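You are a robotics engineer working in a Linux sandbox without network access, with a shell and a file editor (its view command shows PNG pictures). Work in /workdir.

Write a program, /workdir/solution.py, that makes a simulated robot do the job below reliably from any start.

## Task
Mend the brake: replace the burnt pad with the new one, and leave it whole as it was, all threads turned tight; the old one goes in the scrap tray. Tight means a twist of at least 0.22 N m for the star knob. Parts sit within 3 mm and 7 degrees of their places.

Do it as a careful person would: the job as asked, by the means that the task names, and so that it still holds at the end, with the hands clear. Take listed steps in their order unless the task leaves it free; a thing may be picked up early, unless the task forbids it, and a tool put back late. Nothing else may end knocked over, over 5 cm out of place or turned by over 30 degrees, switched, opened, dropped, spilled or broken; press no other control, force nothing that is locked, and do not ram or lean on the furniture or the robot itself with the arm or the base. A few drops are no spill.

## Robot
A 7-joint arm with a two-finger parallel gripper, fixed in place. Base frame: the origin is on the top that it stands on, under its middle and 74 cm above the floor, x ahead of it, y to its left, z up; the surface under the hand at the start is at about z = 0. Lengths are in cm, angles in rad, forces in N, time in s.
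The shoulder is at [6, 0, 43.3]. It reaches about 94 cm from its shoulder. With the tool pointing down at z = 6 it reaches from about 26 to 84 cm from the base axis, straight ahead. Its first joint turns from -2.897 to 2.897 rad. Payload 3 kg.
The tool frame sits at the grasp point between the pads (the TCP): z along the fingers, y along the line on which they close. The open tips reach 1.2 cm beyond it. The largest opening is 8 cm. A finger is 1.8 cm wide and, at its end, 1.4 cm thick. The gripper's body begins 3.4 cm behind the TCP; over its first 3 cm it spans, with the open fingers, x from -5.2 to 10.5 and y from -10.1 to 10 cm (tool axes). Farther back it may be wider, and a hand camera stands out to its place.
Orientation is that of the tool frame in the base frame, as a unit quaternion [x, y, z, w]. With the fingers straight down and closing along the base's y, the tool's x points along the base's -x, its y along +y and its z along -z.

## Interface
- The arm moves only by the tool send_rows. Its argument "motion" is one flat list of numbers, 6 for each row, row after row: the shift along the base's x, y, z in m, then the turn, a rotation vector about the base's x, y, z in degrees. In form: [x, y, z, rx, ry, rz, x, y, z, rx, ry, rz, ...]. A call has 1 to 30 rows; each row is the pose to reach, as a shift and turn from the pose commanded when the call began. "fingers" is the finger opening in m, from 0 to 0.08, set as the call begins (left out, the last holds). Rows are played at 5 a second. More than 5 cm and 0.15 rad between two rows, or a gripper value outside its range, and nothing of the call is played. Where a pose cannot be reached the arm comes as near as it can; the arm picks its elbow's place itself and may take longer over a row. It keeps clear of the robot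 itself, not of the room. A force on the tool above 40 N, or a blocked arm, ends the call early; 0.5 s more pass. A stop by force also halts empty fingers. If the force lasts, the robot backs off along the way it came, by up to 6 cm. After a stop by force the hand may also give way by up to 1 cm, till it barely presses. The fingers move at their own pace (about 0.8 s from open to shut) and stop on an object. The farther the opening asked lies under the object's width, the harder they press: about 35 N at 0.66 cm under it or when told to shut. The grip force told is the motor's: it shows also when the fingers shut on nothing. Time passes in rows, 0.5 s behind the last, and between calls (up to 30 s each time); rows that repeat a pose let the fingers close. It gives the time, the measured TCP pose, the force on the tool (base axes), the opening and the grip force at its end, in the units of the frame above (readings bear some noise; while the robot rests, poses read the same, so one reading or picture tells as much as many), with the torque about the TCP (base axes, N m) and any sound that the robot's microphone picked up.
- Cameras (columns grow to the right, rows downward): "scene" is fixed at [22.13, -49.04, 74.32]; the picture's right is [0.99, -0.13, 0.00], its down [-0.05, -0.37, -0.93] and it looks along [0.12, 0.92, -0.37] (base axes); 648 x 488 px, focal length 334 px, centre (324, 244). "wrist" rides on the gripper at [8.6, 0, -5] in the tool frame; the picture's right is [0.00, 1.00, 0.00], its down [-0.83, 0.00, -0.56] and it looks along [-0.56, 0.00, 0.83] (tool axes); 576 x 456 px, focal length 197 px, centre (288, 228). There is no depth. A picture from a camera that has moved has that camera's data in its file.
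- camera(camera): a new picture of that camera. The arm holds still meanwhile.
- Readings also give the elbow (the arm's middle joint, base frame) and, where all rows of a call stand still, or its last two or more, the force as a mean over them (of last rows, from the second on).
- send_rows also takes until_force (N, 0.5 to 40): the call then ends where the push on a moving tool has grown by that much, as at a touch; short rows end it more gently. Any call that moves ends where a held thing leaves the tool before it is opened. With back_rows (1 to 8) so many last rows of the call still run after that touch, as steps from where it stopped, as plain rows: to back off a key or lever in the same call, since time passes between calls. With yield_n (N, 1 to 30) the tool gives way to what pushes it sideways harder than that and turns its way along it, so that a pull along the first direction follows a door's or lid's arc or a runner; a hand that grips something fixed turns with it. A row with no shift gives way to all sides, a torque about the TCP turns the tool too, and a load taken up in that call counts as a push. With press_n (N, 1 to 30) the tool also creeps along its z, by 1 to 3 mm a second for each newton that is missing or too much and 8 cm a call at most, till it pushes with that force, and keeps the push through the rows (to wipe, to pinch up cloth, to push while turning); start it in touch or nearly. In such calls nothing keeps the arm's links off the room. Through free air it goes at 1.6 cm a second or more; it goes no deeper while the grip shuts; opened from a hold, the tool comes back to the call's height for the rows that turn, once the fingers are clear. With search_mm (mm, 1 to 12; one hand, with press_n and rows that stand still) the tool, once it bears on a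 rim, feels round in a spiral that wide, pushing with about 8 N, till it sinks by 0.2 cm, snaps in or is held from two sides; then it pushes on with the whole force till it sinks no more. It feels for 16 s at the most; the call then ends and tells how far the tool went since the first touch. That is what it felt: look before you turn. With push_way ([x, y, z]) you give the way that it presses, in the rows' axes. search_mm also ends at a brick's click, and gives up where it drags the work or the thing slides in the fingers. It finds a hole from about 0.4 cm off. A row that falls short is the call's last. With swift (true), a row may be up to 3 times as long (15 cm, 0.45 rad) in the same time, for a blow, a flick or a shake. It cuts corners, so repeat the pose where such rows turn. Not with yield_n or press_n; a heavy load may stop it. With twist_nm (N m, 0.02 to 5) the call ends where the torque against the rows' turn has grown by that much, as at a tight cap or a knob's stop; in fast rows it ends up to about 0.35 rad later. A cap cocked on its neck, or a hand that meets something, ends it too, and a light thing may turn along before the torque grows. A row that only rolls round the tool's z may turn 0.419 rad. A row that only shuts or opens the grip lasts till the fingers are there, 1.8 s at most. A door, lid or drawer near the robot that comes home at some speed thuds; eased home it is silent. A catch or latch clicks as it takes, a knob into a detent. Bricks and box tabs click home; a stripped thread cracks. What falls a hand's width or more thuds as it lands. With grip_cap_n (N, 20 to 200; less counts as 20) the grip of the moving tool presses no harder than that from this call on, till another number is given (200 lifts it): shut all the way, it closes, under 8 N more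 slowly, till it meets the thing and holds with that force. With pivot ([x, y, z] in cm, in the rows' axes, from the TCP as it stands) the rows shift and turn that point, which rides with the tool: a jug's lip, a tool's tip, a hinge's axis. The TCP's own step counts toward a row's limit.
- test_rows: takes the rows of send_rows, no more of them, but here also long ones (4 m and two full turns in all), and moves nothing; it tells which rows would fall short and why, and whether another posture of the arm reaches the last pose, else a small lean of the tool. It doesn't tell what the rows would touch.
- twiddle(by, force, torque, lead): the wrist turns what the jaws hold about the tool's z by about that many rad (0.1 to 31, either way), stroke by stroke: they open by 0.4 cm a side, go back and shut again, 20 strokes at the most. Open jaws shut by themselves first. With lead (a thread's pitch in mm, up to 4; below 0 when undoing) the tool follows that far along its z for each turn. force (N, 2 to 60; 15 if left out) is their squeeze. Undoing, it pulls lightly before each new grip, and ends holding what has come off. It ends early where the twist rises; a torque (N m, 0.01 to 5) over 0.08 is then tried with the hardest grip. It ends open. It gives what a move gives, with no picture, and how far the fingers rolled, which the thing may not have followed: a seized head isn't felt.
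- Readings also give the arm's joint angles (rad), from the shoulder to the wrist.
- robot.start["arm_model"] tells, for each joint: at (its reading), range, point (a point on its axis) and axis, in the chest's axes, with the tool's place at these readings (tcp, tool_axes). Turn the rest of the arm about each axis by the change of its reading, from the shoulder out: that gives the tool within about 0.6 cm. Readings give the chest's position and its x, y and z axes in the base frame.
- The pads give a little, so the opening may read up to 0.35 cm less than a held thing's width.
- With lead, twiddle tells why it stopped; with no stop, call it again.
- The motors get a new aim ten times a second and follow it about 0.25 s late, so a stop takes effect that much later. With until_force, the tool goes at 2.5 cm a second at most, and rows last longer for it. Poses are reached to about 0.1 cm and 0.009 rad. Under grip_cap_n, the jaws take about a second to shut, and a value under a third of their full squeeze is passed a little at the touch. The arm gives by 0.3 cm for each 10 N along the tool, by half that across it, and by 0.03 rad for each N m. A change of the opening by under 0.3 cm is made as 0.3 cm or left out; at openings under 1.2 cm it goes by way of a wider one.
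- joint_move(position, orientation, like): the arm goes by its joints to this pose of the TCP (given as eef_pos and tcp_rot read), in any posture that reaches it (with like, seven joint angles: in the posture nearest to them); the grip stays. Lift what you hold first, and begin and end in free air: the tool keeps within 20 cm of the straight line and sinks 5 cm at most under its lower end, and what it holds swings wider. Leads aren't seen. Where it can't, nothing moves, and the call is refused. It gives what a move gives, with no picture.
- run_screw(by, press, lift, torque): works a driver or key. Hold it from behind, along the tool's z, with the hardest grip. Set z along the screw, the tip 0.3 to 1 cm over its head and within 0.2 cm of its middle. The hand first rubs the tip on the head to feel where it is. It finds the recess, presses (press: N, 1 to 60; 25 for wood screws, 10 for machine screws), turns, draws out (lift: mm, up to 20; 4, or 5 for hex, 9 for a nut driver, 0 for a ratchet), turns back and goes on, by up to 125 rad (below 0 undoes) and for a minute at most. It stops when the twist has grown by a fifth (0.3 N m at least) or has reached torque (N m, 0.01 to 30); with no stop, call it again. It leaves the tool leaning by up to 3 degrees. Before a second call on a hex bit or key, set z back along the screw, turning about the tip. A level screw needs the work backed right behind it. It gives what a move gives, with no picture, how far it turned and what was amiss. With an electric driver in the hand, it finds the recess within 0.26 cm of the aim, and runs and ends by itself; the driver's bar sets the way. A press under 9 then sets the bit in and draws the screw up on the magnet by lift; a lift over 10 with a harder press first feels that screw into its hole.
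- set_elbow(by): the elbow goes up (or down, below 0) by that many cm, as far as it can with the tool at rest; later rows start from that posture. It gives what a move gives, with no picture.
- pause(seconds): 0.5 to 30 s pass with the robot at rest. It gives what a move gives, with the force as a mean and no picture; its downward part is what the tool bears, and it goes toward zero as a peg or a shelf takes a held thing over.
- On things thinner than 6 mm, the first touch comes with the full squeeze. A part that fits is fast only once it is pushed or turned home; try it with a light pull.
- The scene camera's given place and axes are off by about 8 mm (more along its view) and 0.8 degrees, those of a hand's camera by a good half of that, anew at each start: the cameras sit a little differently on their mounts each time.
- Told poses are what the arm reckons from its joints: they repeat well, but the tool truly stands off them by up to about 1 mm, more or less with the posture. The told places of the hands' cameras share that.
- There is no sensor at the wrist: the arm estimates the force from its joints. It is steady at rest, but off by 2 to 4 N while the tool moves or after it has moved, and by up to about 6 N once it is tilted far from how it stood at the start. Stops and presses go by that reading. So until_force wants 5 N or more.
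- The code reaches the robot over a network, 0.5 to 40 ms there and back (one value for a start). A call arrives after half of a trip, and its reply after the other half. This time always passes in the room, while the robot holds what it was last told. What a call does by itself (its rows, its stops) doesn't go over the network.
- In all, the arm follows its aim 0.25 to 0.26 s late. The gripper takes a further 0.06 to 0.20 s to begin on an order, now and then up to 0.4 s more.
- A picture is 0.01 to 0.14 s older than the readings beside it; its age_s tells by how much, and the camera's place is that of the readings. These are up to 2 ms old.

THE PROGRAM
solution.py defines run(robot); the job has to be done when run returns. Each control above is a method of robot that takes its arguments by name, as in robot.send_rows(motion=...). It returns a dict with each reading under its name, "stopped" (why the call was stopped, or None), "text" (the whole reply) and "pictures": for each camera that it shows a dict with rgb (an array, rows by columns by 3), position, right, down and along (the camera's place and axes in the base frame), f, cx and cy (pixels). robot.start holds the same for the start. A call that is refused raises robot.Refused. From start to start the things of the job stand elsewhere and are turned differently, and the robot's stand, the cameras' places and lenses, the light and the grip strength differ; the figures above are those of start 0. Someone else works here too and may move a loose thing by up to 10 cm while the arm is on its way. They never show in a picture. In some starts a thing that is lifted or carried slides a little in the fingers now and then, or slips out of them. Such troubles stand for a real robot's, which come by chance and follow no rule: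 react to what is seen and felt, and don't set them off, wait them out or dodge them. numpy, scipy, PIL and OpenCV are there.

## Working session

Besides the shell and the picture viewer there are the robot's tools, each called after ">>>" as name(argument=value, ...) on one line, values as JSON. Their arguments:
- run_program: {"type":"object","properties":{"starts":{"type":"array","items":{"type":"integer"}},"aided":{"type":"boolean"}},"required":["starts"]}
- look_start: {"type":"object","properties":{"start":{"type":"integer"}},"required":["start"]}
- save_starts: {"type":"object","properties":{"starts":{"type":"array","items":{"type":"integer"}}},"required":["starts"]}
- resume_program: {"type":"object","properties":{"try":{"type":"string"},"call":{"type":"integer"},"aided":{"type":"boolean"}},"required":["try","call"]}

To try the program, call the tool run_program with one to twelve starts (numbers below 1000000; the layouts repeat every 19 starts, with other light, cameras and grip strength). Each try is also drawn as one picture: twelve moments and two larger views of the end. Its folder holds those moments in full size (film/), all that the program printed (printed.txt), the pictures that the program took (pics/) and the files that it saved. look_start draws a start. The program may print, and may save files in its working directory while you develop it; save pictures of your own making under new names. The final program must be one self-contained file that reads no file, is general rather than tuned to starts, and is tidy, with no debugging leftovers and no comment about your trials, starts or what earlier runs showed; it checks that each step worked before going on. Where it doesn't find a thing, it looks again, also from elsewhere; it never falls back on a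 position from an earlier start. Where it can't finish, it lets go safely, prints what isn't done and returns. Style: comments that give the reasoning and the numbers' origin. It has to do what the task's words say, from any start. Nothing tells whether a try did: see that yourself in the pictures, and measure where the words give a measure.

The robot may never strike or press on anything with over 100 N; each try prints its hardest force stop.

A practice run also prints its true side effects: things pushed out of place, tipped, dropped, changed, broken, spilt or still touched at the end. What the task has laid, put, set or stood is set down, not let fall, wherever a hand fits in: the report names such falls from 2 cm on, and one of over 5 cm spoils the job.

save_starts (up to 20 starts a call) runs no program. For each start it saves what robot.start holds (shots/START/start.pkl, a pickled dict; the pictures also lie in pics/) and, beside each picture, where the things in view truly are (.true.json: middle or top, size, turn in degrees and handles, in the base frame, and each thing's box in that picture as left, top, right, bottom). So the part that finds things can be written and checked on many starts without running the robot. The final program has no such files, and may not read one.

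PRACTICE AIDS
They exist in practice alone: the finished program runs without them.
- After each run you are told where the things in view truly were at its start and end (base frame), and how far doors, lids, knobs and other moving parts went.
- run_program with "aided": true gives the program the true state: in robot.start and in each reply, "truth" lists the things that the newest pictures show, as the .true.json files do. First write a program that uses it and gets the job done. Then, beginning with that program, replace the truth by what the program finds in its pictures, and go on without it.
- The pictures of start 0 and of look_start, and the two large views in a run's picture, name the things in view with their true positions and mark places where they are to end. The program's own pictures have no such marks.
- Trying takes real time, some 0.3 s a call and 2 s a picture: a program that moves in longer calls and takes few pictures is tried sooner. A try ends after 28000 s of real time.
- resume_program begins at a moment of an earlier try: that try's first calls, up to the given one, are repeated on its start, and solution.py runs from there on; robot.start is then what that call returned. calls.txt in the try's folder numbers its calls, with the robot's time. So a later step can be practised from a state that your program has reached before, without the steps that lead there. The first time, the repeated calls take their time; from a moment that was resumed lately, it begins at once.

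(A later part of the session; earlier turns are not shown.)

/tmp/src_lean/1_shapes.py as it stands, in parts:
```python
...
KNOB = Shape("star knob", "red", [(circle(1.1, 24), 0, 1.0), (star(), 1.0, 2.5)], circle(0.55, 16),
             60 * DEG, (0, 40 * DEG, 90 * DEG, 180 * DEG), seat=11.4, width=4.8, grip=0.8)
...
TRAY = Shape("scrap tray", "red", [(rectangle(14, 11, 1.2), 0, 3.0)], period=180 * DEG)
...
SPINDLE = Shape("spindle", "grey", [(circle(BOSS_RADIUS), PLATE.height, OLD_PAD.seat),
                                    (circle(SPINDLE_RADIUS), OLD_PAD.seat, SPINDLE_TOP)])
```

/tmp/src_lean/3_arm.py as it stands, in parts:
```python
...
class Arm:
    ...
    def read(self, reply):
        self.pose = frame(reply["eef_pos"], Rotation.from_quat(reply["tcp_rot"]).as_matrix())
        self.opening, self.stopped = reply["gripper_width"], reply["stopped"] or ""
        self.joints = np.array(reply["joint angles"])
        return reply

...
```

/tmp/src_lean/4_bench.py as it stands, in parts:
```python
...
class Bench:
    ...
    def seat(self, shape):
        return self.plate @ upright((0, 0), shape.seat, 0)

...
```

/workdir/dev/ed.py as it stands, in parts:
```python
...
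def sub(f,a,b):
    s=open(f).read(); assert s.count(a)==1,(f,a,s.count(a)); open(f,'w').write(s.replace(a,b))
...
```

```bash
cd /workdir && cat dev/src/5_job.py
```

```text
# ---------------------------------------------------------------------------------------------
# The job
# ---------------------------------------------------------------------------------------------

# The spindle stands 9.7 cm over the pad, and the hand's body begins 3.4 cm behind the grasp point.
# At this pitch the spindle passes in front of the body while the hand's back still clears the bench.
SLANT = 48 * DEG
PITCH_RANGE = np.array([-25, 52]) * DEG     # beyond these, camera or body would touch the bench
LEVEL_CAMERA = 34 * DEG     # at this pitch the camera looks straight down
BUILD_ORDER = [NEW_PAD, HUB, RING, SPRING, KNOB]
THREAD_PITCH = 1.5          # mm
THREAD_START = 12.3         # the knob's underside once it has dropped over the spindle's tip
TIGHT = 0.38                # N m: well over the 0.22 asked for, and under the 0.55 where jaws slip
TRAY_OPENING = 6.3          # just enough to free the pad between the tray's walls
STANDS = 8 * DEG            # a part tilted by less than this stands upright


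def finger_drop(pitch):
    """How far the fingers' lowest corner lies under the grasp point."""
    return 0.9 * abs(np.sin(pitch)) + 1.2 * np.cos(pitch)


def grip_stance(shape, pose, yaw, pitch):
    """The stance that has the part midway between the jaws, with the fingers' lowest corner on it."""
    ahead = (0.9 * np.cos(pitch) - 1.2 * abs(np.sin(pitch))) * np.clip(pitch / SLANT, -1, 1)
    if tilt_of(pose) < 25 * DEG:    # standing, or leaning on the plate's edge
        point = pose[:3, 3] + (shape.grip + finger_drop(pitch)) * UP
    else:                           # toppled: by its widest slab
        _, low, high = max(shape.slabs, key=lambda slab: slab[0].max())
        point, closing = apply(pose, (low + high) / 2 * UP), heading(yaw + 90 * DEG)
        point += closing * (closing @ (apply(pose, shape.middle) - point))
        point[2] = max(point[2], apply(pose, shape.points)[:, 2].min() + 0.15 + finger_drop(pitch))
    return np.r_[point - ahead * heading(yaw), yaw, pitch]


def grip_yaws(shape, pose, liked):
    """The yaws at which the jaws meet the part squarely. A tall one on its side also offers its ends."""
    if np.sin(tilt_of(pose)) > np.sin(STANDS):
        by_ends = shape.height > 2 and np.sin(tilt_of(pose)) > 0.9
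        return np.arctan2(pose[1, 2], pose[0, 2]) + np.arange(0, 360, 90 if by_ends else 180) * DEG
    if shape is KNOB:
        return yaw_of(pose) + np.arange(6) * KNOB.period
    return liked + np.arange(24) * 15 * DEG


def beside_spindle(stance):
    """Drawn back from over the spindle, till the hand no longer hides the brake from its camera."""
    return stance + np.r_[11 * heading(stance[3]), 0, 0]


@dataclass
class Hold:
    """A part in the jaws, and its pose in the tool frame."""
    shape: Shape
    pose: np.ndarray

    @property
    def by_ends(self):
        return abs(self.pose[1, 2]) > 0.7

    @property
    def level_pitch(self):
        """The hand's pitch at which the part stands upright."""
        return np.arctan2(self.pose[0, 2], -self.pose[2, 2])

    def stance(self, xy, z, yaw, pitch):
        """The stance that has the middle of the part's underside over xy, its lowest point at z."""
        part = hand_poses([0, 0, 0, yaw, pitch]) @ self.pose
        return np.r_[xy[:2] - part[:2, 3], z - apply(part, self.shape.points)[:, 2].min(), yaw, pitch]

    def lowest(self, hand):
        return apply(hand @ self.pose, self.shape.points)[:, 2].min()

    def landed(self, stance):
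        """The stance at the height where the part meets the bench, or the fingertips if they stick out."""
        return raised(stance, -min(self.lowest(hand_poses(stance)), stance[2] - finger_drop(stance[4])))


class Job:
    def __init__(self, robot):
        self.arm, self.bench = Arm(robot), Bench()
        self.hold = None        # what is in the jaws
        self.lost = {}          # shape -> where it was last, for parts that have to be searched for
        self.work_yaw = None    # the hand's yaw at the spindle
        self.sound = 0          # how many parts of the stack, from below, are known to be right
        self.scrapped = False
        self.chosen, self.failed = [], []   # the stances of this step, and of steps that went wrong

    # ----- choosing and reaching stances -----

    def risk(self, stances, opening, skip=None, hold=None, anyway=0.0):
        """The cost of each stance for the hand, and for the part in it."""
        poses = hand_poses(stances)
        points = np.vstack([HAND_BODY, finger_points(opening)]
                           + ([apply(hold.pose, hold.shape.points[::3])] if hold else []))
        points = np.float32(points @ poses[:, :3, :3].swapaxes(1, 2) + poses[:, None, :3, 3])
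        lowest = points[:, :len(HAND_BODY), 2].min(1)
        return self.bench.risk(points, skip, anyway=anyway) + shortfall(lowest, 0.7) + BARRED * (lowest < 0.3)

    def strain(self, stances):
        """The cost of each stance for the arm: joints near their stops, the wrist near things."""
        margin, balls = self.arm.postures(stances)
        seam = abs(twist(stances) - MID_TWIST) > 170 * DEG     # a small step across it is a full turn
        return (4 * shortfall(margin, 0.6) + BARRED * ((margin < 0.03) | seam)
                + self.bench.risk(balls, thickness=WRIST_RADIUS))

    def rank(self, options, dislike, opening, skip=None, hold=None):
        """The cost of each option, which is a short list of stances to be taken in turn."""
        options = np.array(options)
        cost = dislike + sum(self.risk(s, opening, skip, hold) for s in options.swapaxes(0, 1))
        best = np.argsort(cost)[:300]
        total = np.full(len(cost), BARRED)
        total[best] = cost[best] + np.max([self.strain(s) for s in options[best].swapaxes(0, 1)], 0)
        return total

    def choose(self, options, dislike, opening, skip=None, hold=None):
        """The cheapest option that the arm confirms it can follow; what has failed before costs extra."""
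        ends = np.array(options)[:, -1]
        for stance in self.failed:
            apart = ends - stance
            alike = (np.linalg.norm(apart[:, :3], axis=1) < 3) & (abs(wrap(apart[:, 3:])) < [0.3, 0.1]).all(1)
            dislike = dislike + 0.7 * alike
        cost = self.rank(options, dislike, opening, skip, hold)
        self.arm.lift_elbow()
        for k in np.argsort(cost)[:15]:
            legs = [between(a, b) for a, b in zip(options[k], options[k][1:])]
            if cost[k] < BARRED and self.route(options[k][0], legs) is not None:
                self.chosen.append(ends[k])
                return k
        raise Trouble("there is no clear stance within reach")

    def best_way(self, goal, ramps):
        """The way to the goal that is clear, low and short.

        A carried part is best kept low and over free bench: should it slip, it can be taken again.
        It gets 1.5 cm more room beneath it, in case it has slid down in the jaws.
        """
        start, hold = self.arm.stance, self.hold
        least, best = max(start[2], goal[2]), (np.inf,)
        # Where an end lies near the leaflet, climbing over it gains nothing; 2 stands for 1.5 cm of room.
        ends = np.array([at_height(end, max(end[2], 18)) for end in (start, goal)])
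        anyway = min(self.risk(ends, self.arm.opening).max(), 2.0)
        for bulge in (0, -6, 6, -12):
            across = np.vstack([start, between(start, goal, 2.0, False, bulge)])
            if bulge and not 28 < gap(across[len(across) // 2], SHOULDER) < 66:
                continue
            detour = 0.03 * abs(bulge)
            if hold:
                detour += 0.5 * np.minimum(self.bench.crowding(hold.shape, across), 4).mean()
            for z in np.arange(least, max(least, 36.0) + 0.1, 2.0):
                cost = detour + (0.1 if hold else 0.03) * z
                if cost < best[0]:
                    rows = (way(start, goal, z, bulge, ramps) if ramps else
                            np.array([at_height(row, z - (1.5 if hold else 0)) for row in across]))
                    cost += self.risk(rows, self.arm.opening, hold=hold, anyway=anyway).max()
                if cost < best[0]:
                    cost += self.bench.risk(self.arm.postures(rows)[1], thickness=WRIST_RADIUS).max()
                    best = min(best, (cost, z, bulge))
        return None if ramps and best[0] >= BARRED else way(start, goal, *best[1:], ramps)

    def route(self, goal, onward=()):
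        """Rows to the goal, or None. Close to its own body the arm cannot go straight up, but by a ramp."""
        for ramps in (False, True):
            path = self.best_way(goal, ramps)
            if path is not None and self.arm.can_follow(np.vstack([path, *onward])):
                return path
        return None

    def travel(self, goal):
        """Go to the goal; slowly and by feel, if hand or wrist come within 0.7 cm (cost 3) of the unknown."""
        path = self.route(goal)
        if path is None:
            raise Trouble("there is no clear way")
        cost = max(self.risk(path, self.arm.opening).max(),
                   self.bench.risk(self.arm.postures(path)[1], thickness=WRIST_RADIUS).max())
        if not self.arm.follow(path, **({"until_force": 15} if cost > 3 else {})):
            raise Trouble("the arm touched something")
        if goal[4] > SLANT - 5 * DEG:   # the forearm is low then, and its room was reckoned with the elbow up
            self.arm.lift_elbow()

    def look_from(self, point, yaw, pitch):
        """A picture with the camera at about this point, and the hand's yaw as near as may be."""
        turns = np.arange(-165, 181, 15) * DEG
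        camera = [(hand_poses([0, 0, 0, yaw + t, pitch]) @ self.arm.mount)[:3, 3] for t in turns]
        options = [[np.r_[point - offset, yaw + t, pitch]] for t, offset in zip(turns, camera)]
        # No picture is worth reaching into the unknown; that costs 6 at a depth of 1 cm.
        dislike = abs(turns) + BARRED * (self.rank(options, 0.0, self.arm.opening, hold=self.hold) > 6)
        self.travel(options[self.choose(options, dislike, self.arm.opening, hold=self.hold)][0])
        return self.arm.look()

    def overviews(self, points, height):
        """Pictures from above those of the points that the camera can be brought over."""
        for point in points:
            angle, radius = bearing(np.asarray(point)), np.clip(gap(point, SHOULDER), 34, 64)
            eye = np.r_[SHOULDER, height] + radius * heading(angle)
            try:
                yield self.look_from(eye, angle + 75 * DEG, LEVEL_CAMERA)
            except Trouble:
                continue

    # ----- finding things -----

    def find_brake(self):
        """Look outward from high up, first ahead of the hand, then to both sides."""
        self.arm.try_rows(at_height(self.arm.stance, max(self.arm.stance[2], 36)))
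        first = np.clip(bearing(self.arm.stance), -80 * DEG, 80 * DEG)  # farther back is the mast
        if not self.arm.face(first):
            self.arm.unhook()
        for angle in np.clip(first + np.array([0, 50, -50, 100, -100, 150, -150]) * DEG, -2.4, 2.4):
            if self.arm.face(angle):
                quality, pose = self.arm.look().scan(PLATE)
                if quality > 0.15:      # the brake scores 0.25 and more, its drawings under 0.1
                    return pose
        raise Trouble("the brake was not found")

    def survey(self):
        """Calibrate the camera, place the brake, the tray and the new pad, and map the bench."""
        rough = self.find_brake()[:3, 3]
        views = []
        # Views that differ in yaw, pitch and height tell the camera's six errors apart. All keep
        # the hand above the leaflet, whose place is not known yet.
        for spin, pitch, height in ((-90, 30, 49), (0, 0, 37), (90, 30, 49), (165, 0, 37), (60, 45, 42)):
            yaw = bearing(rough) + spin * DEG
            eye = rough + height * UP - (0 if pitch else 8) * heading(yaw)
            views.append(self.look_from(eye, yaw, pitch * DEG))
        self.arm.mount_error, agreeing = calibrate(views)
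        quality, plate = max((view.scan(PLATE) for view in views), key=lambda find: find[0])
        if agreeing < 40 or quality < 0.25:
            raise Trouble("the views of the brake do not agree")
        self.bench.plate = fit(views, PLATE, plate, RESTING)[0]
        self.bench.tray = self.look_for(TRAY, views)
        self.bench.loose[NEW_PAD] = self.look_for(NEW_PAD, views)
        self.bench.map(views)

    def around(self, point, distance):
        return [point + distance * heading(bearing(point) + k * 90 * DEG) for k in (1, 3, 2, 0)]

    def look_for(self, shape, views):
        """The pose of the tray or the new pad. Views from round the brake are added till it shows."""
        brake = self.bench.plate[:3, 3]
        more = self.overviews(self.around(brake, 25), 48)
        while True:
            if shape is TRAY:   # it scores 0.25 when half hidden; nothing else passes 0.1
                finds = [find for find in (view.scan(TRAY) for view in views) if find[0] > 0.2]
            else:
                self.bench.map(views)
                finds = [find for find in self.sightings(shape, views, brake) if tilt_of(find[1]) < STANDS]
            if finds:
                return max(finds, key=lambda find: find[0])[1]
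            view = next(more, None)
            if view is None:
                raise Trouble(f"the {shape.name} was not found")
            views.append(view)

    def sightings(self, shape, views, near):
        """Where the views show the part on the bench, apart from other things; the likeliest first."""
        others = [(other, pose) for other, pose in self.bench.loose.items() if other is not shape]
        others += [(part, self.bench.seat(part)) for part in [SPINDLE] + self.bench.stack]
        finds = [(quality - 0.004 * gap(pose[:3, 3], near), pose)
                 for view in views for quality, pose in view.find(shape, self.bench.floor, others)
                 if quality > 0.2 and self.bench.inland_at(pose[:3, 3]) > 0
                 and self.bench.room_at(pose[:3, 3]) > -shape.radius - 1]
        return sorted(finds, key=lambda find: -find[0])

    def inspect(self, shape, point):
        """Settle a part's pose from two close views: one alone cannot tell how it lies."""
        for height in (20, 27):
            try:
                views = [self.look_from(np.r_[point[:2], height], self.arm.stance[3], LEVEL_CAMERA)]
                break
            except Trouble:
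                views = []
        views = views or list(self.overviews([point], 32))
        if not views:
            return False
        middle = self.arm.stance
        options = [[middle + np.r_[7 * heading(middle[3] + side * 90 * DEG), 0, 0]] for side in (1, -1, 0)]
        self.travel(options[self.choose(options, np.array([0, 0, 1.0]), self.arm.opening)][0])
        views.append(self.arm.look())
< truncated lines 281-595 >
...shape)]
        self.arm.set_jaws(8)
        self.travel(hover)
        view = self.arm.look()
        self.refit_plate(view)
        self.watch(view)
        self.arm.set_jaws(opening)
        grip = grip_stance(shape, self.bench.seat(shape), grip[3], SLANT)
        self.arm.go(at_height(grip, 15))
        if self.lower(grip, beyond=0) > 0.3:
            raise Trouble(f"the hand met something on its way to the {shape.name}")
        self.close_on(shape, self.bench.seat(shape))
        self.bench.stack.remove(shape)
        self.lift_clear()

    def lift_clear(self):
        """Raise the held part straight up till it is clear of the spindle's tip; if it sticks, leave it."""
        start, shape = self.arm.stance, self.hold.shape
        rise = SPINDLE_TOP + 1.2 - self.hold.lowest(self.arm.pose)
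        stages = ((min(rise, 0.8), 0.12), (rise, 0.4))
        if rise > 0 and not all(self.arm.feel(raised(start, by), step, force=20) for by, step in stages):
            self.bench.stack.append(shape)
            self.let_go()
            raise Trouble(f"the {shape.name} sticks on the spindle")

    def take_off(self, shape):
        if shape is KNOB:
            self.unscrew()
        else:
            self.slide_off(shape)
        self.park()

    def over_spindle(self, z, yaw):
        """The stance that has the held part upright on the spindle's axis, its underside at z."""
        level = self.hold.level_pitch
        usual = 0 if self.hold.shape is KNOB else SLANT
        if abs(level - usual) > 7 * DEG:
            raise Trouble(f"the {self.hold.shape.name} has tilted in the jaws")
        # A tilt of up to 2.5 degrees is within the measurement's error, and within the parts' play.
        pitch = level if abs(level - usual) > 2.5 * DEG else usual
        return self.hold.stance(self.bench.plate[:3, 3], z, yaw, pitch)

    def squared(self, yaw):
        """The hand's yaw next to this one at which a held pad's square hole lines up with the drive."""
        if self.hold.shape is not NEW_PAD:
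            return yaw
        pad = hand_poses([0, 0, 0, yaw, SLANT]) @ self.hold.pose
        return yaw + wrap(yaw_of(self.bench.plate) - yaw_of(pad), NEW_PAD.period)

    def thread(self):
        """Bring the held part down the spindle: the knob to its thread, the others to their seats."""
        shape = self.hold.shape
        seat = THREAD_START if shape is KNOB else shape.seat
        liked = bearing(self.bench.plate[:3, 3]) + MID_TWIST if shape is KNOB else self.work_yaw
        # The pad fits four ways; the knob must leave the last joint room for its first turn.
        turns = {NEW_PAD: range(0, 360, 90), KNOB: range(-60, 121, 15)}.get(shape, range(0, 360, 15))
        yaws = np.array([self.squared(liked + degrees * DEG) for degrees in turns])
        # Held off to the side, the part shows against bare bench, and the whole plate shows beyond it.
        options = [[beside_spindle(self.over_spindle(SPINDLE_TOP + 1.5, yaw)),
                    self.over_spindle(SPINDLE_TOP + 1.5, yaw), self.over_spindle(seat, yaw)] for yaw in yaws]
        self.bench.stack.append(shape)
        try:
            cost = 0.5 * np.sqrt(abs(wrap(yaws - liked))) + self.bench.brink(shape, np.array(options)[:, 0])
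            aside = options[self.choose(options, cost, shape.width + 1.5, shape)][0]
        finally:
            self.bench.stack.remove(shape)
        # The square hole has 5 degrees of play either way, and is measured to about 3.
        for wiggle in np.array([0, 3, -3, 0]) * DEG:
            self.travel(aside)
            view = self.arm.look()
            self.refit_plate(view)
            if not self.refit_hold(view):
                raise Trouble(f"the {shape.name} does not show clearly in the hand")
            self.arm.go(self.over_spindle(SPINDLE_TOP + 1.2, self.squared(aside[3])), 2.0)
            if self.slide_down(seat, self.squared(aside[3]) + wiggle):
                if shape is not KNOB or self.start_thread():
                    return
            self.lift_clear()
        self.sound = max(0, self.sound - 1)     # the part beneath may be what is in its way
        raise Trouble(f"the {shape.name} does not go down the spindle")

    def slide_down(self, seat, yaw):
        """Lower the held part over the spindle's tip, feeling round where it catches. True if it got down."""
        goal = self.over_spindle(seat, yaw)
        tip = raised(goal, SPINDLE_TOP - seat)
        # What could hold it up is 0.4 cm (the tip, for the knob) or 0.6 cm (the drive) above its seat.
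        tolerance = 0.17 if self.hold.shape is KNOB else 0.3
        # Each of these slow stages takes out the tracking error that the one before has left.
        heights = (0.7, 0.3) if self.hold.shape is KNOB else (0.7, 0.3, -0.7)
        entered = all(self.arm.feel(raised(tip, height), 0.12) for height in heights)
        for _ in range(4):
            # On the spindle a part may rub a little.
            if entered and self.lower(goal, slow=1.3, force=15) < tolerance:
                return True
            caught = self.arm.stance[2]
            self.arm.feel_round()
            if gap(self.arm.stance, tip) > 0.7:     # more than aim and play allow: it is beside the spindle
                break
            if self.arm.stance[2] < goal[2] + tolerance:
                return True
            if self.arm.stance[2] > caught - 0.15:
                break
            goal[:2], entered = self.arm.stance[:2], True
        return False

    def start_thread(self):
        """Press the knob on and give it a quarter turn. True if the thread then holds it.

        Only then may the jaws open: a knob that merely sits on the spindle's tip would topple.
        The thread takes within about 30 degrees.
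        """
        self.arm.roll(-100 * DEG, press_n=8, push_way=[0, 0, -1])
        return not self.gives_to_pull()

    def check_seat(self, shape, pose):
        """Look at the part just put on. From the side, as from above the spring merges with the ring."""
        self.arm.go(at_height(self.arm.stance, 16))
        self.travel(beside_spindle(self.arm.stance))
        view, seat = self.arm.look(), upright(self.bench.plate[:2, 3], shape.seat, yaw_of(pose))
        _, support = fit([view], shape, seat, ON_SPINDLE, reaches=(5, 3, 2))
        if support * view.fill(shape, seat) < 0.1:      # a seated part scores over 0.2, none under 0.05
            self.bench.stack.remove(shape)
            self.lost[shape] = seat[:3, 3]
            raise Trouble(f"the {shape.name} does not show on its seat")

    def put_on(self, shape):
        if not self.fetch(shape, 0 if shape is KNOB else SLANT):
            return
        self.thread()
        self.bench.stack.append(shape)
        if shape is KNOB:
            self.hold = None
            self.tighten()
        else:
            self.check_seat(shape, self.let_go())
        self.sound += 1

    def draw_tight(self):
        """Turn the knob on in steps of 2 degrees till its twist is measured. True if it was.

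        The twist grows by about 0.025 N m a degree. Single readings scatter by 0.15 N m while the
        jaws grip, so several are averaged, against the reading after the same step with open jaws.
        """
        self.arm.nudge(2)
        idle = self.arm.nudge(-2)
        self.arm.set_jaws(0)
        twists = []
        for _ in range(15):
            twists.append(self.arm.nudge(-2) - idle)
            if len(twists) >= 4 and np.mean(twists[-4:]) > TIGHT:
                return True
        return np.mean(twists[-8:]) > 0.3       # weak jaws slip a little short of the aim

    def tighten(self):
        """Screw the knob down till it resists, then draw it tight."""
        for _ in range(6):      # six turns bring it down, and a call makes two and a half
            self.arm.twiddle(by=20, force=20, lead=THREAD_PITCH, torque=TIGHT)
            if self.arm.empty:
                self.bench.stack.remove(KNOB)
                self.lost[KNOB] = self.bench.plate[:3, 3]
                raise Trouble("the jaws lost the knob")
            if self.arm.stopped and self.draw_tight():
                break
        else:
            raise Trouble("the knob does not come tight")
        self.arm.set_jaws(KNOB.width + 2)
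        self.arm.go(raised(self.arm.stance, 4), 1.5)
        self.arm.unwind()
        # On a whole stack with every part seated, the knob ends at the height where it began.
        side = self.arm.look()
        above = self.look_from(self.bench.seat(KNOB)[:3, 3] + 13 * UP, self.arm.stance[3], 0)
        if abs(self.knob_on_spindle([above, side])[2, 3] - KNOB.seat) > 0.3:
            raise Trouble("the knob is not down on the spring")

    # ----- the scrap tray -----

    def tray_options(self, hold, short):
        """Ways to bring a held pad this far short of the tray's floor, as (hover, let go)."""
        tray = self.bench.tray
        spots = apply(tray, [[x, y, 0] for x in np.linspace(-3, 3, 11) for y in np.linspace(-1.5, 1.5, 5)])
        stances = np.array([hold.stance((0, 0), TRAY_FLOOR + short, yaw_of(tray) + yaw, hold.level_pitch)
                            for yaw in np.arange(0, 360, 10) * DEG])
        stances = (stances[:, None] + np.pad(spots, ((0, 0), (0, 2)))).reshape(-1, 5)
        return np.stack([raised(stances, 9), stances], 1)

    def tray_plan(self, holds):
        """The best of these holds for the tray, and how far short of its floor the pad is let go.

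        That is zero wherever the hand fits in; it does not where the tray is under the robot's stand.
        """
        for short in (0.0, 0.8, 1.5):
            costs = [self.rank(self.tray_options(hold, short), 0.0, TRAY_OPENING, hold=hold).min()
                     for hold in holds]
            if min(costs) < 7:
                break
        return holds[int(np.argmin(costs))], short

    def scrap(self):
        """Lay the burnt pad in the tray, taking it from the bench at the pitch that suits the tray.

        At the spindle's slant the hand would land on the tray's rim before the pad is down.
        """
        if self.bench.in_tray(OLD_PAD):
            self.scrapped = True
            return
        grips = [grip_stance(OLD_PAD, np.eye(4), 0, pitch * DEG) for pitch in (-20, 20, 30, 40)]
        best, _ = self.tray_plan([Hold(OLD_PAD, np.linalg.inv(hand_poses(grip))) for grip in grips])
        if not self.fetch(OLD_PAD, best.level_pitch):
            return
        for _ in range(3):
            _, short = self.tray_plan([self.hold])
            options = self.tray_options(self.hold, short)
            hover, stance = options[self.choose(options, 0.0, TRAY_OPENING, hold=self.hold)]
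            self.travel(hover)
            view = self.arm.look()
            self.refit_hold(view)
            believed = self.bench.tray
            self.bench.tray, support = fit([view], TRAY, believed, RESTING)
            if support < 0.4:
                self.bench.tray = believed
                self.bench.tray = self.look_for(TRAY, list(self.overviews([believed[:3, 3]], 40)))
            elif gap(self.bench.tray[:3, 3], believed[:3, 3]) < 0.5:
                break
        else:
            raise Trouble("the scrap tray does not show clearly")
        spot = apply(self.bench.tray @ np.linalg.inv(believed), (hand_poses(stance) @ self.hold.pose)[:3, 3])
        stance = self.hold.stance(spot, TRAY_FLOOR + short, stance[3], stance[4])
        self.arm.go(raised(stance, 4))
        if self.lower(stance) > 0.4:
            raise Trouble("the burnt pad does not reach the tray's floor")
        self.let_go(TRAY_OPENING - self.arm.opening)
        self.confirm(OLD_PAD, self.arm.look(), 1.5, 0.25)
        self.scrapped = self.bench.in_tray(OLD_PAD)

    # ----- the whole job -----

    def step(self):
        """Do the next thing that is not done yet."""
        stack, self.chosen = self.bench.stack, []
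        if self.work_yaw is None:
            self.survey()
            self.choose_work_yaw()
        elif self.hold:
            self.park()
        elif self.lost:
            self.retrieve(next(iter(self.lost)))
        elif len(stack) > self.sound:
            self.take_off(stack[-1])
        elif not self.scrapped:
            self.scrap()
        else:
            self.put_on(BUILD_ORDER[len(stack)])

    def recover(self, again=False):
        """After a trouble: note what has left the jaws, and get the hand up into free air.

        If troubles come `again` and again, the arm's posture may be to blame, and it is reset.
        """
        self.arm.read(self.arm.robot.pause(seconds=1.5))
        tangled = self.arm.tangled
        if self.hold and self.arm.empty:
            self.lost[self.hold.shape], self.hold = (self.arm.pose @ self.hold.pose)[:3, 3], None
        else:
            self.failed += self.chosen
        at_spindle = self.bench.plate is not None and gap(self.arm.stance, self.bench.plate[:3, 3]) < 3
        if not self.hold:
            self.arm.set_jaws(8 if self.arm.empty else self.arm.opening + 1)
        elif at_spindle:
            self.lift_clear()
        free = 16 if gap(self.arm.stance, SHOULDER) > 28 else 10    # less headroom close to the body
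        lifted = self.arm.try_rows(at_height(self.arm.stance, max(self.arm.stance[2], free)))
        if again or tangled or not lifted or self.arm.tangled:
            self.arm.untangle()
        elif at_spindle and abs(self.arm.stance[4]) < 0.1:          # at the knob, perhaps wound up
            self.arm.unwind()

    def withdraw(self):
        """Set down whatever is still in the jaws, and leave the hand well above the work."""
        if self.hold:
            stance = self.parking()
            self.travel(raised(stance, 6))
            self.lower(stance, slow=3.0)
            self.let_go()
        self.arm.go(at_height(self.arm.stance, max(self.arm.stance[2], 25)))

    def undone(self):
        if OLD_PAD in self.bench.stack:
            return ["the burnt pad is still on the brake"]
        return (["the burnt pad is not in the scrap tray"] * (not self.scrapped)
                + [f"the {part.name} is not fitted" for part in BUILD_ORDER[self.sound:]])


def run(robot):
    job = Job(robot)

    def attempt(action):
        try:
            action()
            return True
        except (Trouble, robot.Refused, ValueError) as trouble:     # ValueError: nothing to fit
            print("Setback:", trouble)
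            return False

    failures = Counter()    # at each stage of the job
    for _ in range(200):    # an untroubled job takes twelve steps
        stage = (len(job.bench.stack), job.sound, job.scrapped)
        if not job.undone() or failures[stage] == 12:
            break
        if not attempt(job.step):
            failures[stage] += 1
            attempt(lambda: job.recover(again=failures[stage] % 3 == 0))
    attempt(job.withdraw)
    print("Not done: " + "; ".join(job.undone()) if job.undone() else "The brake is mended.")
```

```bash
cd /workdir && cat dev/src/4_bench.py
```

```text
# ---------------------------------------------------------------------------------------------
# What stands where, and how much room the hand has
# ---------------------------------------------------------------------------------------------

BARRED = 1e6    # the cost of a stance that cannot be taken


def skin(x, y, z):
    """Points 1.3 cm apart on the faces of a box."""
    grid = np.stack(np.meshgrid(*[np.linspace(a, b, int((b - a) / 1.3) + 2) for a, b in (x, y, z)]), -1)
    inner = np.zeros(grid.shape[:3], bool)
    inner[1:-1, 1:-1, 1:-1] = True
    return grid[~inner]


HAND_BODY = np.vstack([skin((-2.1, 2.1), (-10.3, 10.3), (-11.0, -3.4)),     # body
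                       skin((-5.2, -2.1), (-1.8, 1.8), (-8.5, -4.5)),       # box on its back
                       skin((7.6, 11.2), (-1.8, 1.8), (-8.8, -4.5)),        # camera
                       skin((2.1, 7.6), (-1.0, 1.0), (-10.5, -7.5)),        # the camera's stalk
                       skin((-4.5, 4.5), (-10.0, 4.5), (-17.0, -11.5))])   # last link


def finger_points(opening):
    return np.vstack([block * share + np.roll(block, 1, 0) * (1 - share)
                      for block in finger_blocks(opening) for share in (1.0, 0.5)])


def pillar(pose, half_sizes, radius, top):
    """An obstacle that rises from the bench: a rectangle grown by a radius, up to `top`."""
    return [*pose[:2, 3], yaw_of(pose), *half_sizes, radius, top]


def shortfall(have, want):
    return np.maximum(0, 1 - have / want) ** 2


class Bench:
    """The known things as pillars, and a map of the bare bench for everything else."""

    STAND = pillar(upright((-2.5, 4.5), 0, 0), (17.5, 17.5), 0, 10.0)   # the robot's own foot plate
    TALL = 28.0     # what is unknown counts as this high: a little over the leaflet
    SPAN = 130      # the map reaches this far from the base, in cells of 1 cm

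    def __init__(self):
        self.plate = self.tray = self.room = self.inland = self.heights = None
        self.stack = [OLD_PAD, HUB, RING, SPRING, KNOB]     # on the spindle, from below
        self.loose = {}                                     # shape -> pose, for the other parts

    def seat(self, shape):
        return self.plate @ upright((0, 0), shape.seat, 0)

    def floor(self, point):
        """The height of what a part lies on at this point."""
        for pose, shape, z in ((self.plate, PLATE, PLATE.height), (self.tray, TRAY, TRAY_FLOOR)):
            if pose is not None and all(abs(apply(np.linalg.inv(pose), point)[:2]) < shape.extent):
                return z
        return 0.0

    def in_tray(self, shape):
        points = apply(np.linalg.inv(self.tray) @ self.loose[shape], shape.points)
        return bool(np.all(abs(points[:, :2]) < TRAY.extent) and points[:, 2].min() < 1.5)

    def pillars(self, skip=None):
        found = [self.STAND]
        if self.plate is not None:
            found.append(pillar(self.plate, PLATE.extent, 0, PLATE.height))
            found += [pillar(self.plate @ upright((x, y), 0, 0), (0, 0), 0.6, 1.5)      # its bolts
                      for x in (-5.7, 5.7) for y in (-3.2, 3.2)]
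            if skip not in self.stack:
                found.append(pillar(self.plate, (0, 0), BOSS_RADIUS, OLD_PAD.seat))
                # Thickened, so that it cannot pass between the points of the hand's skin.
                found.append(pillar(self.plate, (0, 0), SPINDLE_RADIUS + 0.3, SPINDLE_TOP))
                found += [pillar(self.plate, (0, 0), part.radius, part.seat + part.height)
                          for part in self.stack]
        if self.tray is not None:
            half, wall = TRAY.extent - TRAY_WALL / 2, TRAY_WALL / 2
            found += [pillar(self.tray @ upright(side * half * axis, 0, 0), half * axis[::-1], wall,
                             TRAY.height) for side in (-1, 1) for axis in np.eye(2)]
        for shape, pose in self.loose.items():
            if shape is not skip:
                points, middle = apply(pose, shape.points), apply(pose, shape.middle)
                radius = np.hypot(*(points - middle)[:, :2].T).max()
                found.append(pillar(upright(middle, 0, 0), (0, 0), radius, points[:, 2].max()))
        return np.array(found)

    @staticmethod
    def _beside(points, pillar_):
        """Level distance from a pillar's wall; negative inside."""
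        x, y, yaw, half_length, half_width, radius, _ = np.float32(pillar_)
        dx, dy, cos, sin = points[..., 0] - x, points[..., 1] - y, np.cos(yaw), np.sin(yaw)
        along, across = abs(dx * cos + dy * sin) - half_length, abs(dy * cos - dx * sin) - half_width
        return np.hypot(np.maximum(along, 0), np.maximum(across, 0)) - radius

    def map(self, views):
        """Bench is wherever some view shows blue or a known thing stands; the rest is unknown."""
        x, y = np.meshgrid(*[np.arange(-self.SPAN, self.SPAN + 1.0)] * 2)
        cells = np.dstack([x, y, np.zeros_like(x)])
        bare = np.any([sample(cv2.medianBlur(np.uint8(view.colours["blue"]), 5), view.project(cells)) > 0.5
                       for view in views], 0)
        # The top is convex, so the hull of its blue ends at its edge. Round the stand, blue may be the mast.
        patches, _ = cv2.findContours(np.uint8(bare & (self._beside(cells, self.STAND) > 6)),
                                      cv2.RETR_EXTERNAL, cv2.CHAIN_APPROX_SIMPLE)
        top = cv2.fillConvexPoly(np.zeros(bare.shape, np.uint8),
                                 cv2.convexHull(max(patches, key=cv2.contourArea)), 1)
        self.inland = cv2.distanceTransform(top, cv2.DIST_L2, 5)
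        # Along an edge away from the robot there may be a wall.
        self.heights = np.where((self.inland < 3) & (np.hypot(x, y) > 60), 200.0, self.TALL)
        for known in self.pillars():
            bare |= self._beside(cells, known) < 2.5     # with the strip that it hides or shades
        if self.tray is not None:
            bare |= self._beside(cells, pillar(self.tray, TRAY.extent, 0, 0)) <= 0
        bare = cv2.morphologyEx(np.uint8(bare), cv2.MORPH_CLOSE, disc(3))
        self.room = (cv2.distanceTransform(bare, cv2.DIST_L2, 5)
                     - cv2.distanceTransform(1 - bare, cv2.DIST_L2, 5))

    def block(self, point):
        """Something unknown stands at this point."""
        x, y = np.meshgrid(*[np.arange(-self.SPAN, self.SPAN + 1.0)] * 2)
        self.room = np.minimum(self.room, np.hypot(x - point[0], y - point[1]) + 2)

    def _read(self, chart, points):
        cell = np.clip(np.round(np.asarray(points)[..., :2]).astype(int) + self.SPAN, 0, 2 * self.SPAN)
        return chart[cell[..., 1], cell[..., 0]]

    def room_at(self, points):
        """Level distance to the bench's edge or the nearest unknown thing; negative beyond it."""
        return self._read(self.room, points)

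    def inland_at(self, points):
        """Level distance to the bench's edge alone."""
        return self._read(self.inland, points)

    def brink(self, shape, spots):
        """The cost of having a part over these spots: one that can roll should stay far from the edge."""
        return 3 * shortfall(self.inland_at(spots), 40.0) * (shape in (KNOB, SPRING))

    def crowding(self, shape, spots):
        """The cost of a part coming to lie at these spots: it wants room for the hand all round."""
        return (sum(shortfall(self._beside(spots, p) - shape.radius, 9.0) for p in self.pillars())
                + 4 * shortfall(self.room_at(spots), 22.0) + self.brink(shape, spots))

    def risk(self, points, skip=None, thickness=0.0, anyway=0.0):
        """The cost of each set of points (first axis) coming near things.

        Known things are placed to 2 mm or so and bar a stance that comes closer. The unknown only
        costs, though dearly: much of it is the empty space beyond the bench's edge. `anyway` is
        how much of that cost cannot be avoided.
        """
        cost = np.zeros(len(points))
        low, high = points.min((0, 1)), points.max((0, 1))
        for known in self.pillars(skip):
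            reach = np.hypot(*known[3:5]) + known[5] + thickness + 2
            if any(known[:2] < low[:2] - reach) or any(known[:2] > high[:2] + reach):
                continue
            distance = np.hypot(np.maximum(self._beside(points, known), 0),
                                np.maximum(points[..., 2] - known[6], 0)).min(1) - thickness
            cost += 2 * shortfall(distance, 2.0) + BARRED * (distance < 0.12)
        if self.room is not None:
            room, above = self.room_at(points), points[..., 2] - self._read(self.heights, points)
            distance = np.where((room > 0) & (above > 0), np.hypot(room, above), np.maximum(room, above))
            cost += np.maximum(4 * shortfall(distance.min(1) - thickness, 5.0), anyway)
        return cost
```

```bash
cd /workdir && python3 - <<'E'
exec(open('dev/ed.py').read())
sub(J,'''        others += [(part, self.bench.seat(part)) for part in [SPINDLE] + self.bench.stack]
        finds =''','''        others += [(part, self.bench.seat(part)) for part in [SPINDLE] + self.bench.stack]
        if shape is KNOB:       # the tray is as red as the knob, and merges with it where they touch
            others.append((TRAY, self.bench.tray))
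        finds =''')
E
sed -n 254,268p dev/src/5_job.py; sed -n 283,470p dev/src/5_job.py
```

```text
            views.append(view)

    def sightings(self, shape, views, near):
        """Where the views show the part on the bench, apart from other things; the likeliest first."""
        others = [(other, pose) for other, pose in self.bench.loose.items() if other is not shape]
        others += [(part, self.bench.seat(part)) for part in [SPINDLE] + self.bench.stack]
        if shape is KNOB:       # the tray is as red as the knob, and merges with it where they touch
            others.append((TRAY, self.bench.tray))
        finds = [(quality - 0.004 * gap(pose[:3, 3], near), pose)
                 for view in views for quality, pose in view.find(shape, self.bench.floor, others)
                 if quality > 0.2 and self.bench.inland_at(pose[:3, 3]) > 0
                 and self.bench.room_at(pose[:3, 3]) > -shape.radius - 1]
        return sorted(finds, key=lambda find: -find[0])

    def inspect(self, shape, point):
        best, most = None, 0.55
        for _, guess in self.sightings(shape, views, point):
            if gap(guess[:3, 3], point) < 6:
                # A pose that rests flat is believed unless a leaning one fits clearly better.
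                for freedom, doubt in ((RESTING, 0.0), (LEANING, 0.1)):
                    pose, support = fit(views, shape, guess, freedom)
                    if support - doubt > most and apply(pose, shape.points)[:, 2].min() > -0.2:
                        best, most = pose, support - doubt
        if best is not None:
            self.bench.loose[shape] = best
        return best is not None

    def search(self, shape):
        """Find a part that fell or was moved: on the bench near its last place, then farther off."""
        last = self.lost[shape]
        self.arm.set_jaws(8)
        farther = [point for distance in (14, 28) for point in self.around(last, distance)
                   if self.bench.inland_at(point) > 10]
        tried = []
        for view in self.overviews([last] + farther, 40):
            for _, pose in self.sightings(shape, [view], last):
                if all(gap(pose[:3, 3], other) > 4 for other in tried):
                    tried.append(pose[:3, 3])
                    if self.inspect(shape, pose[:3, 3]):
                        del self.lost[shape]
                        return
        if gap(last, self.bench.plate[:3, 3]) < 10:     # it may be on the spindle, where it does not show
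            self.lost[shape] = self.bench.plate[:3, 3]
        raise Trouble(f"the {shape.name} was not found")

    def retrieve(self, shape):
        """Get a lost part back. One that fell over the spindle has most likely slid down it."""
        stack, level = self.bench.stack, [part.seat for part in BUILD_ORDER].index(shape.seat)
        if gap(self.lost[shape], self.bench.plate[:3, 3]) < 2.5 and level == len(stack):
            stack.append(shape)
            try:
                self.take_off(shape)
                return
            except Trouble:
                if shape not in self.lost:      # it was there, and the trouble came later
                    raise
                stack.remove(shape)
                self.recover()
        self.search(shape)

    def watch(self, view, but=None):
        """Follow parts that someone has moved, so that the hand keeps clear of them."""
        for shape, pose in list(self.bench.loose.items()):
            if shape is not but and view.covers(shape, pose) and view.fill(shape, pose) < 0.4:
                for _, new in self.sightings(shape, [view], pose[:3, 3])[:1]:
                    if gap(new[:3, 3], pose[:3, 3]) < 12:
                        self.bench.loose[shape] = new

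    def refit_plate(self, view):
        """Place the brake as seen from the present posture, which cancels the arm's own errors."""
        pose, support = fit([view], PLATE, self.bench.plate, RESTING * 0.2, reaches=(5, 3, 2))
        if support < 0.4 or gap(pose[:3, 3], self.bench.plate[:3, 3]) > 0.6:
            raise Trouble("the brake's plate does not show clearly")
        self.bench.plate = pose

    def refit_hold(self, view):
        """Measure how the part sits in the jaws now. True if it showed clearly.

        It may have slid down farther than a fit reaches, so lower guesses are tried too. Seen from
        above they differ little, and are believed only if they match clearly better.
        """
        shape, hand, finds = self.hold.shape, self.arm.pose, []
        for slid in np.arange(0, shape.height - shape.grip, 0.6):
            guess = upright((0, 0), -slid, 0) @ hand @ self.hold.pose
            pose, support = fit([view], shape, guess, IN_HAND, self.arm.stance[3], (16, 8, 4, 2))
            finds.append((support * view.fill(shape, pose) * (0.8 if slid else 1), support, pose))
        _, support, pose = max(finds, key=lambda find: find[0])
        if support > 0.5:
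            self.hold.pose = np.linalg.inv(hand) @ pose
        return support > 0.5

    # ----- taking and setting down -----

    def close_on(self, shape, pose):
        self.arm.set_jaws(0)
        if self.arm.empty or (tilt_of(pose) < STANDS and abs(self.arm.opening - shape.width) > 0.6):
            self.arm.set_jaws(2 * shape.radius + 2)
            raise Trouble(f"the jaws missed the {shape.name}")
        self.hold = Hold(shape, np.linalg.inv(self.arm.pose) @ pose)
        self.hold.pose[1, 3] -= apply(self.hold.pose, shape.middle)[1]      # the jaws centre it
        self.lost.pop(shape, None)

    def let_go(self, by=1.5):
        """Open the jaws, lift the hand off the part, and return where the part was left."""
        shape, pose, self.hold = self.hold.shape, self.arm.pose @ self.hold.pose, None
        if shape not in self.bench.stack:
            self.bench.loose[shape] = upright(pose[:2, 3], self.bench.floor(pose[:3, 3]), yaw_of(pose))
        self.arm.set_jaws(self.arm.opening + by)
        self.arm.go(raised(self.arm.stance, 5), 1.5)
        return pose

    def lower(self, stance, beyond=0.5, slow=0.5, force=Arm.TOUCH):
        """Lower the hand to the stance, or that far `beyond` it, till it lands; returns how early it did.

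        Only the last stretch, where the landing is due, is `slow`. Before it, `force` is put up with.
        """
        if self.arm.stance[2] < stance[2] + slow + 0.1 or self.arm.feel(raised(stance, slow), 0.4, force):
            end = raised(stance, -beyond)
            if self.arm.feel(end, 0.12) and self.arm.stance[2] > end[2] + 0.15:
                self.arm.feel(end, 0.12)    # over such short rows the arm sometimes stays behind
        return self.arm.stance[2] - stance[2]

    def grip_options(self, shape, pitches):
        """Ways to take a loose part, as (hover, grip), and how much each is disliked."""
        pose = self.bench.loose[shape]
        grips = np.array([grip_stance(shape, pose, yaw, pitch)
                          for pitch in pitches for yaw in grip_yaws(shape, pose, self.work_yaw)])
        change = grips[:, 3] - self.work_yaw
        dislike = 0.3 * np.sqrt(abs(wrap(change)))
        if shape is NEW_PAD:    # its square hole should meet the drive with the hand near the work yaw
            dislike += abs(wrap(change - yaw_of(pose) + yaw_of(self.bench.plate), shape.period))
        return np.stack([raised(grips, 5), grips], 1), dislike

    def pick(self, shape, options, dislike):
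        """Take a loose part, looking at it from just above and again before the jaws close."""
        if self.arm.tangled:
            self.arm.untangle()
        if self.arm.stance[2] > 35:     # twisting on the way down from there can roll the upper arm over
            self.look_from(self.bench.loose[shape][:3, 3] + 22 * UP, self.arm.stance[3], 0)
        opening = min(2 * shape.radius + 2, 8)
        try:
            hover, grip = options[self.choose(options, dislike, opening, shape)]
        except Trouble:
            self.lose(shape)    # it may not lie as believed
            raise
        self.arm.set_jaws(opening)
        self.travel(hover)
        if self.arm.tangled:
            raise Trouble("the arm has rolled over")
        view = self.arm.look()
        self.watch(view, shape)
        pose = self.confirm(shape, view, 1.0)
        yaw = min(grip_yaws(shape, pose, grip[3]), key=lambda yaw: abs(wrap(yaw - grip[3])))
        grip = grip_stance(shape, pose, yaw, grip[4])
        if self.risk(grip[None], opening, shape)[0] >= BARRED or abs(twist(grip) - twist(hover)) > 15 * DEG:
            raise Trouble(f"the {shape.name} needs another grip")
        self.arm.go(raised(grip, min(shape.height + 1, 4)))
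        if self.lower(grip, beyond=0) > 0.3:
            self.lose(shape)
            raise Trouble(f"the hand met something on its way to the {shape.name}")
        if grip[4] > -5 * DEG:      # with the hand leaning back, the camera only grazes the part
            self.confirm(shape, self.arm.look(), 0.4, 0.2)     # in the hand's shadow, fewer edges show
        try:
            self.close_on(shape, pose)
        except Trouble:
            self.lose(shape)
            raise
        del self.bench.loose[shape]
        self.arm.go(raised(self.arm.stance, 5), 1.5)

    def confirm(self, shape, view, leeway, least=0.45):
        """Refit a loose part where it is believed to be; if it is not there, it counts as lost."""
        believed = self.bench.loose[shape]
        pose, support = fit([view], shape, believed, RESTING)
        if shape.period:
            pose, support = fit([view], shape, view.spin(shape, pose), RESTING, reaches=(5, 3, 2))
        moved = gap(pose[:3, 3], believed[:3, 3])
        # Fewer edges will do if they lie just where they should, or if its colour fills the outline.
        if moved < 0.3 or view.fill(shape, pose) > 0.8:
            least = min(least, 0.25)
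        if support < least or moved > leeway:
            self.lose(shape)
            raise Trouble(f"the {shape.name} is not where it was")
        self.bench.loose[shape] = pose
        return pose

    def lose(self, shape):
        self.lost[shape] = self.bench.loose.pop(shape)[:3, 3]

    def parking(self):
        """A stance that stands the held part on bare bench near the brake, as upright as may be."""
        hold, brake = self.hold, self.bench.plate[:3, 3]
        spots = np.array([brake + radius * heading(angle) for radius in np.arange(14, 36, 3)
                          for angle in np.arange(0, 2 * np.pi, 3 / radius)])
        reach = np.hypot(*(spots[:, :2] - SHOULDER).T)
        cost = (2 * self.bench.crowding(hold.shape, spots) + ((reach - 50) / 16) ** 2
                + 0.025 * sum(np.hypot(*(spots - end)[:, :2].T) for end in (brake, self.arm.pose[:3, 3])))
        level = self.arm.stance[4] if hold.by_ends else hold.level_pitch
        toppled = not PITCH_RANGE[0] < level < PITCH_RANGE[1]
        pitches = np.array([-35, -28, -20, 45, 52, 58]) * DEG if toppled else [min(level, SLANT)]
        pitches = sorted(pitches, key=lambda pitch: abs(wrap(pitch - level)))[:3]
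        options, dislike = [], []
        for k in np.argsort(cost)[:20 if toppled else 60]:
```

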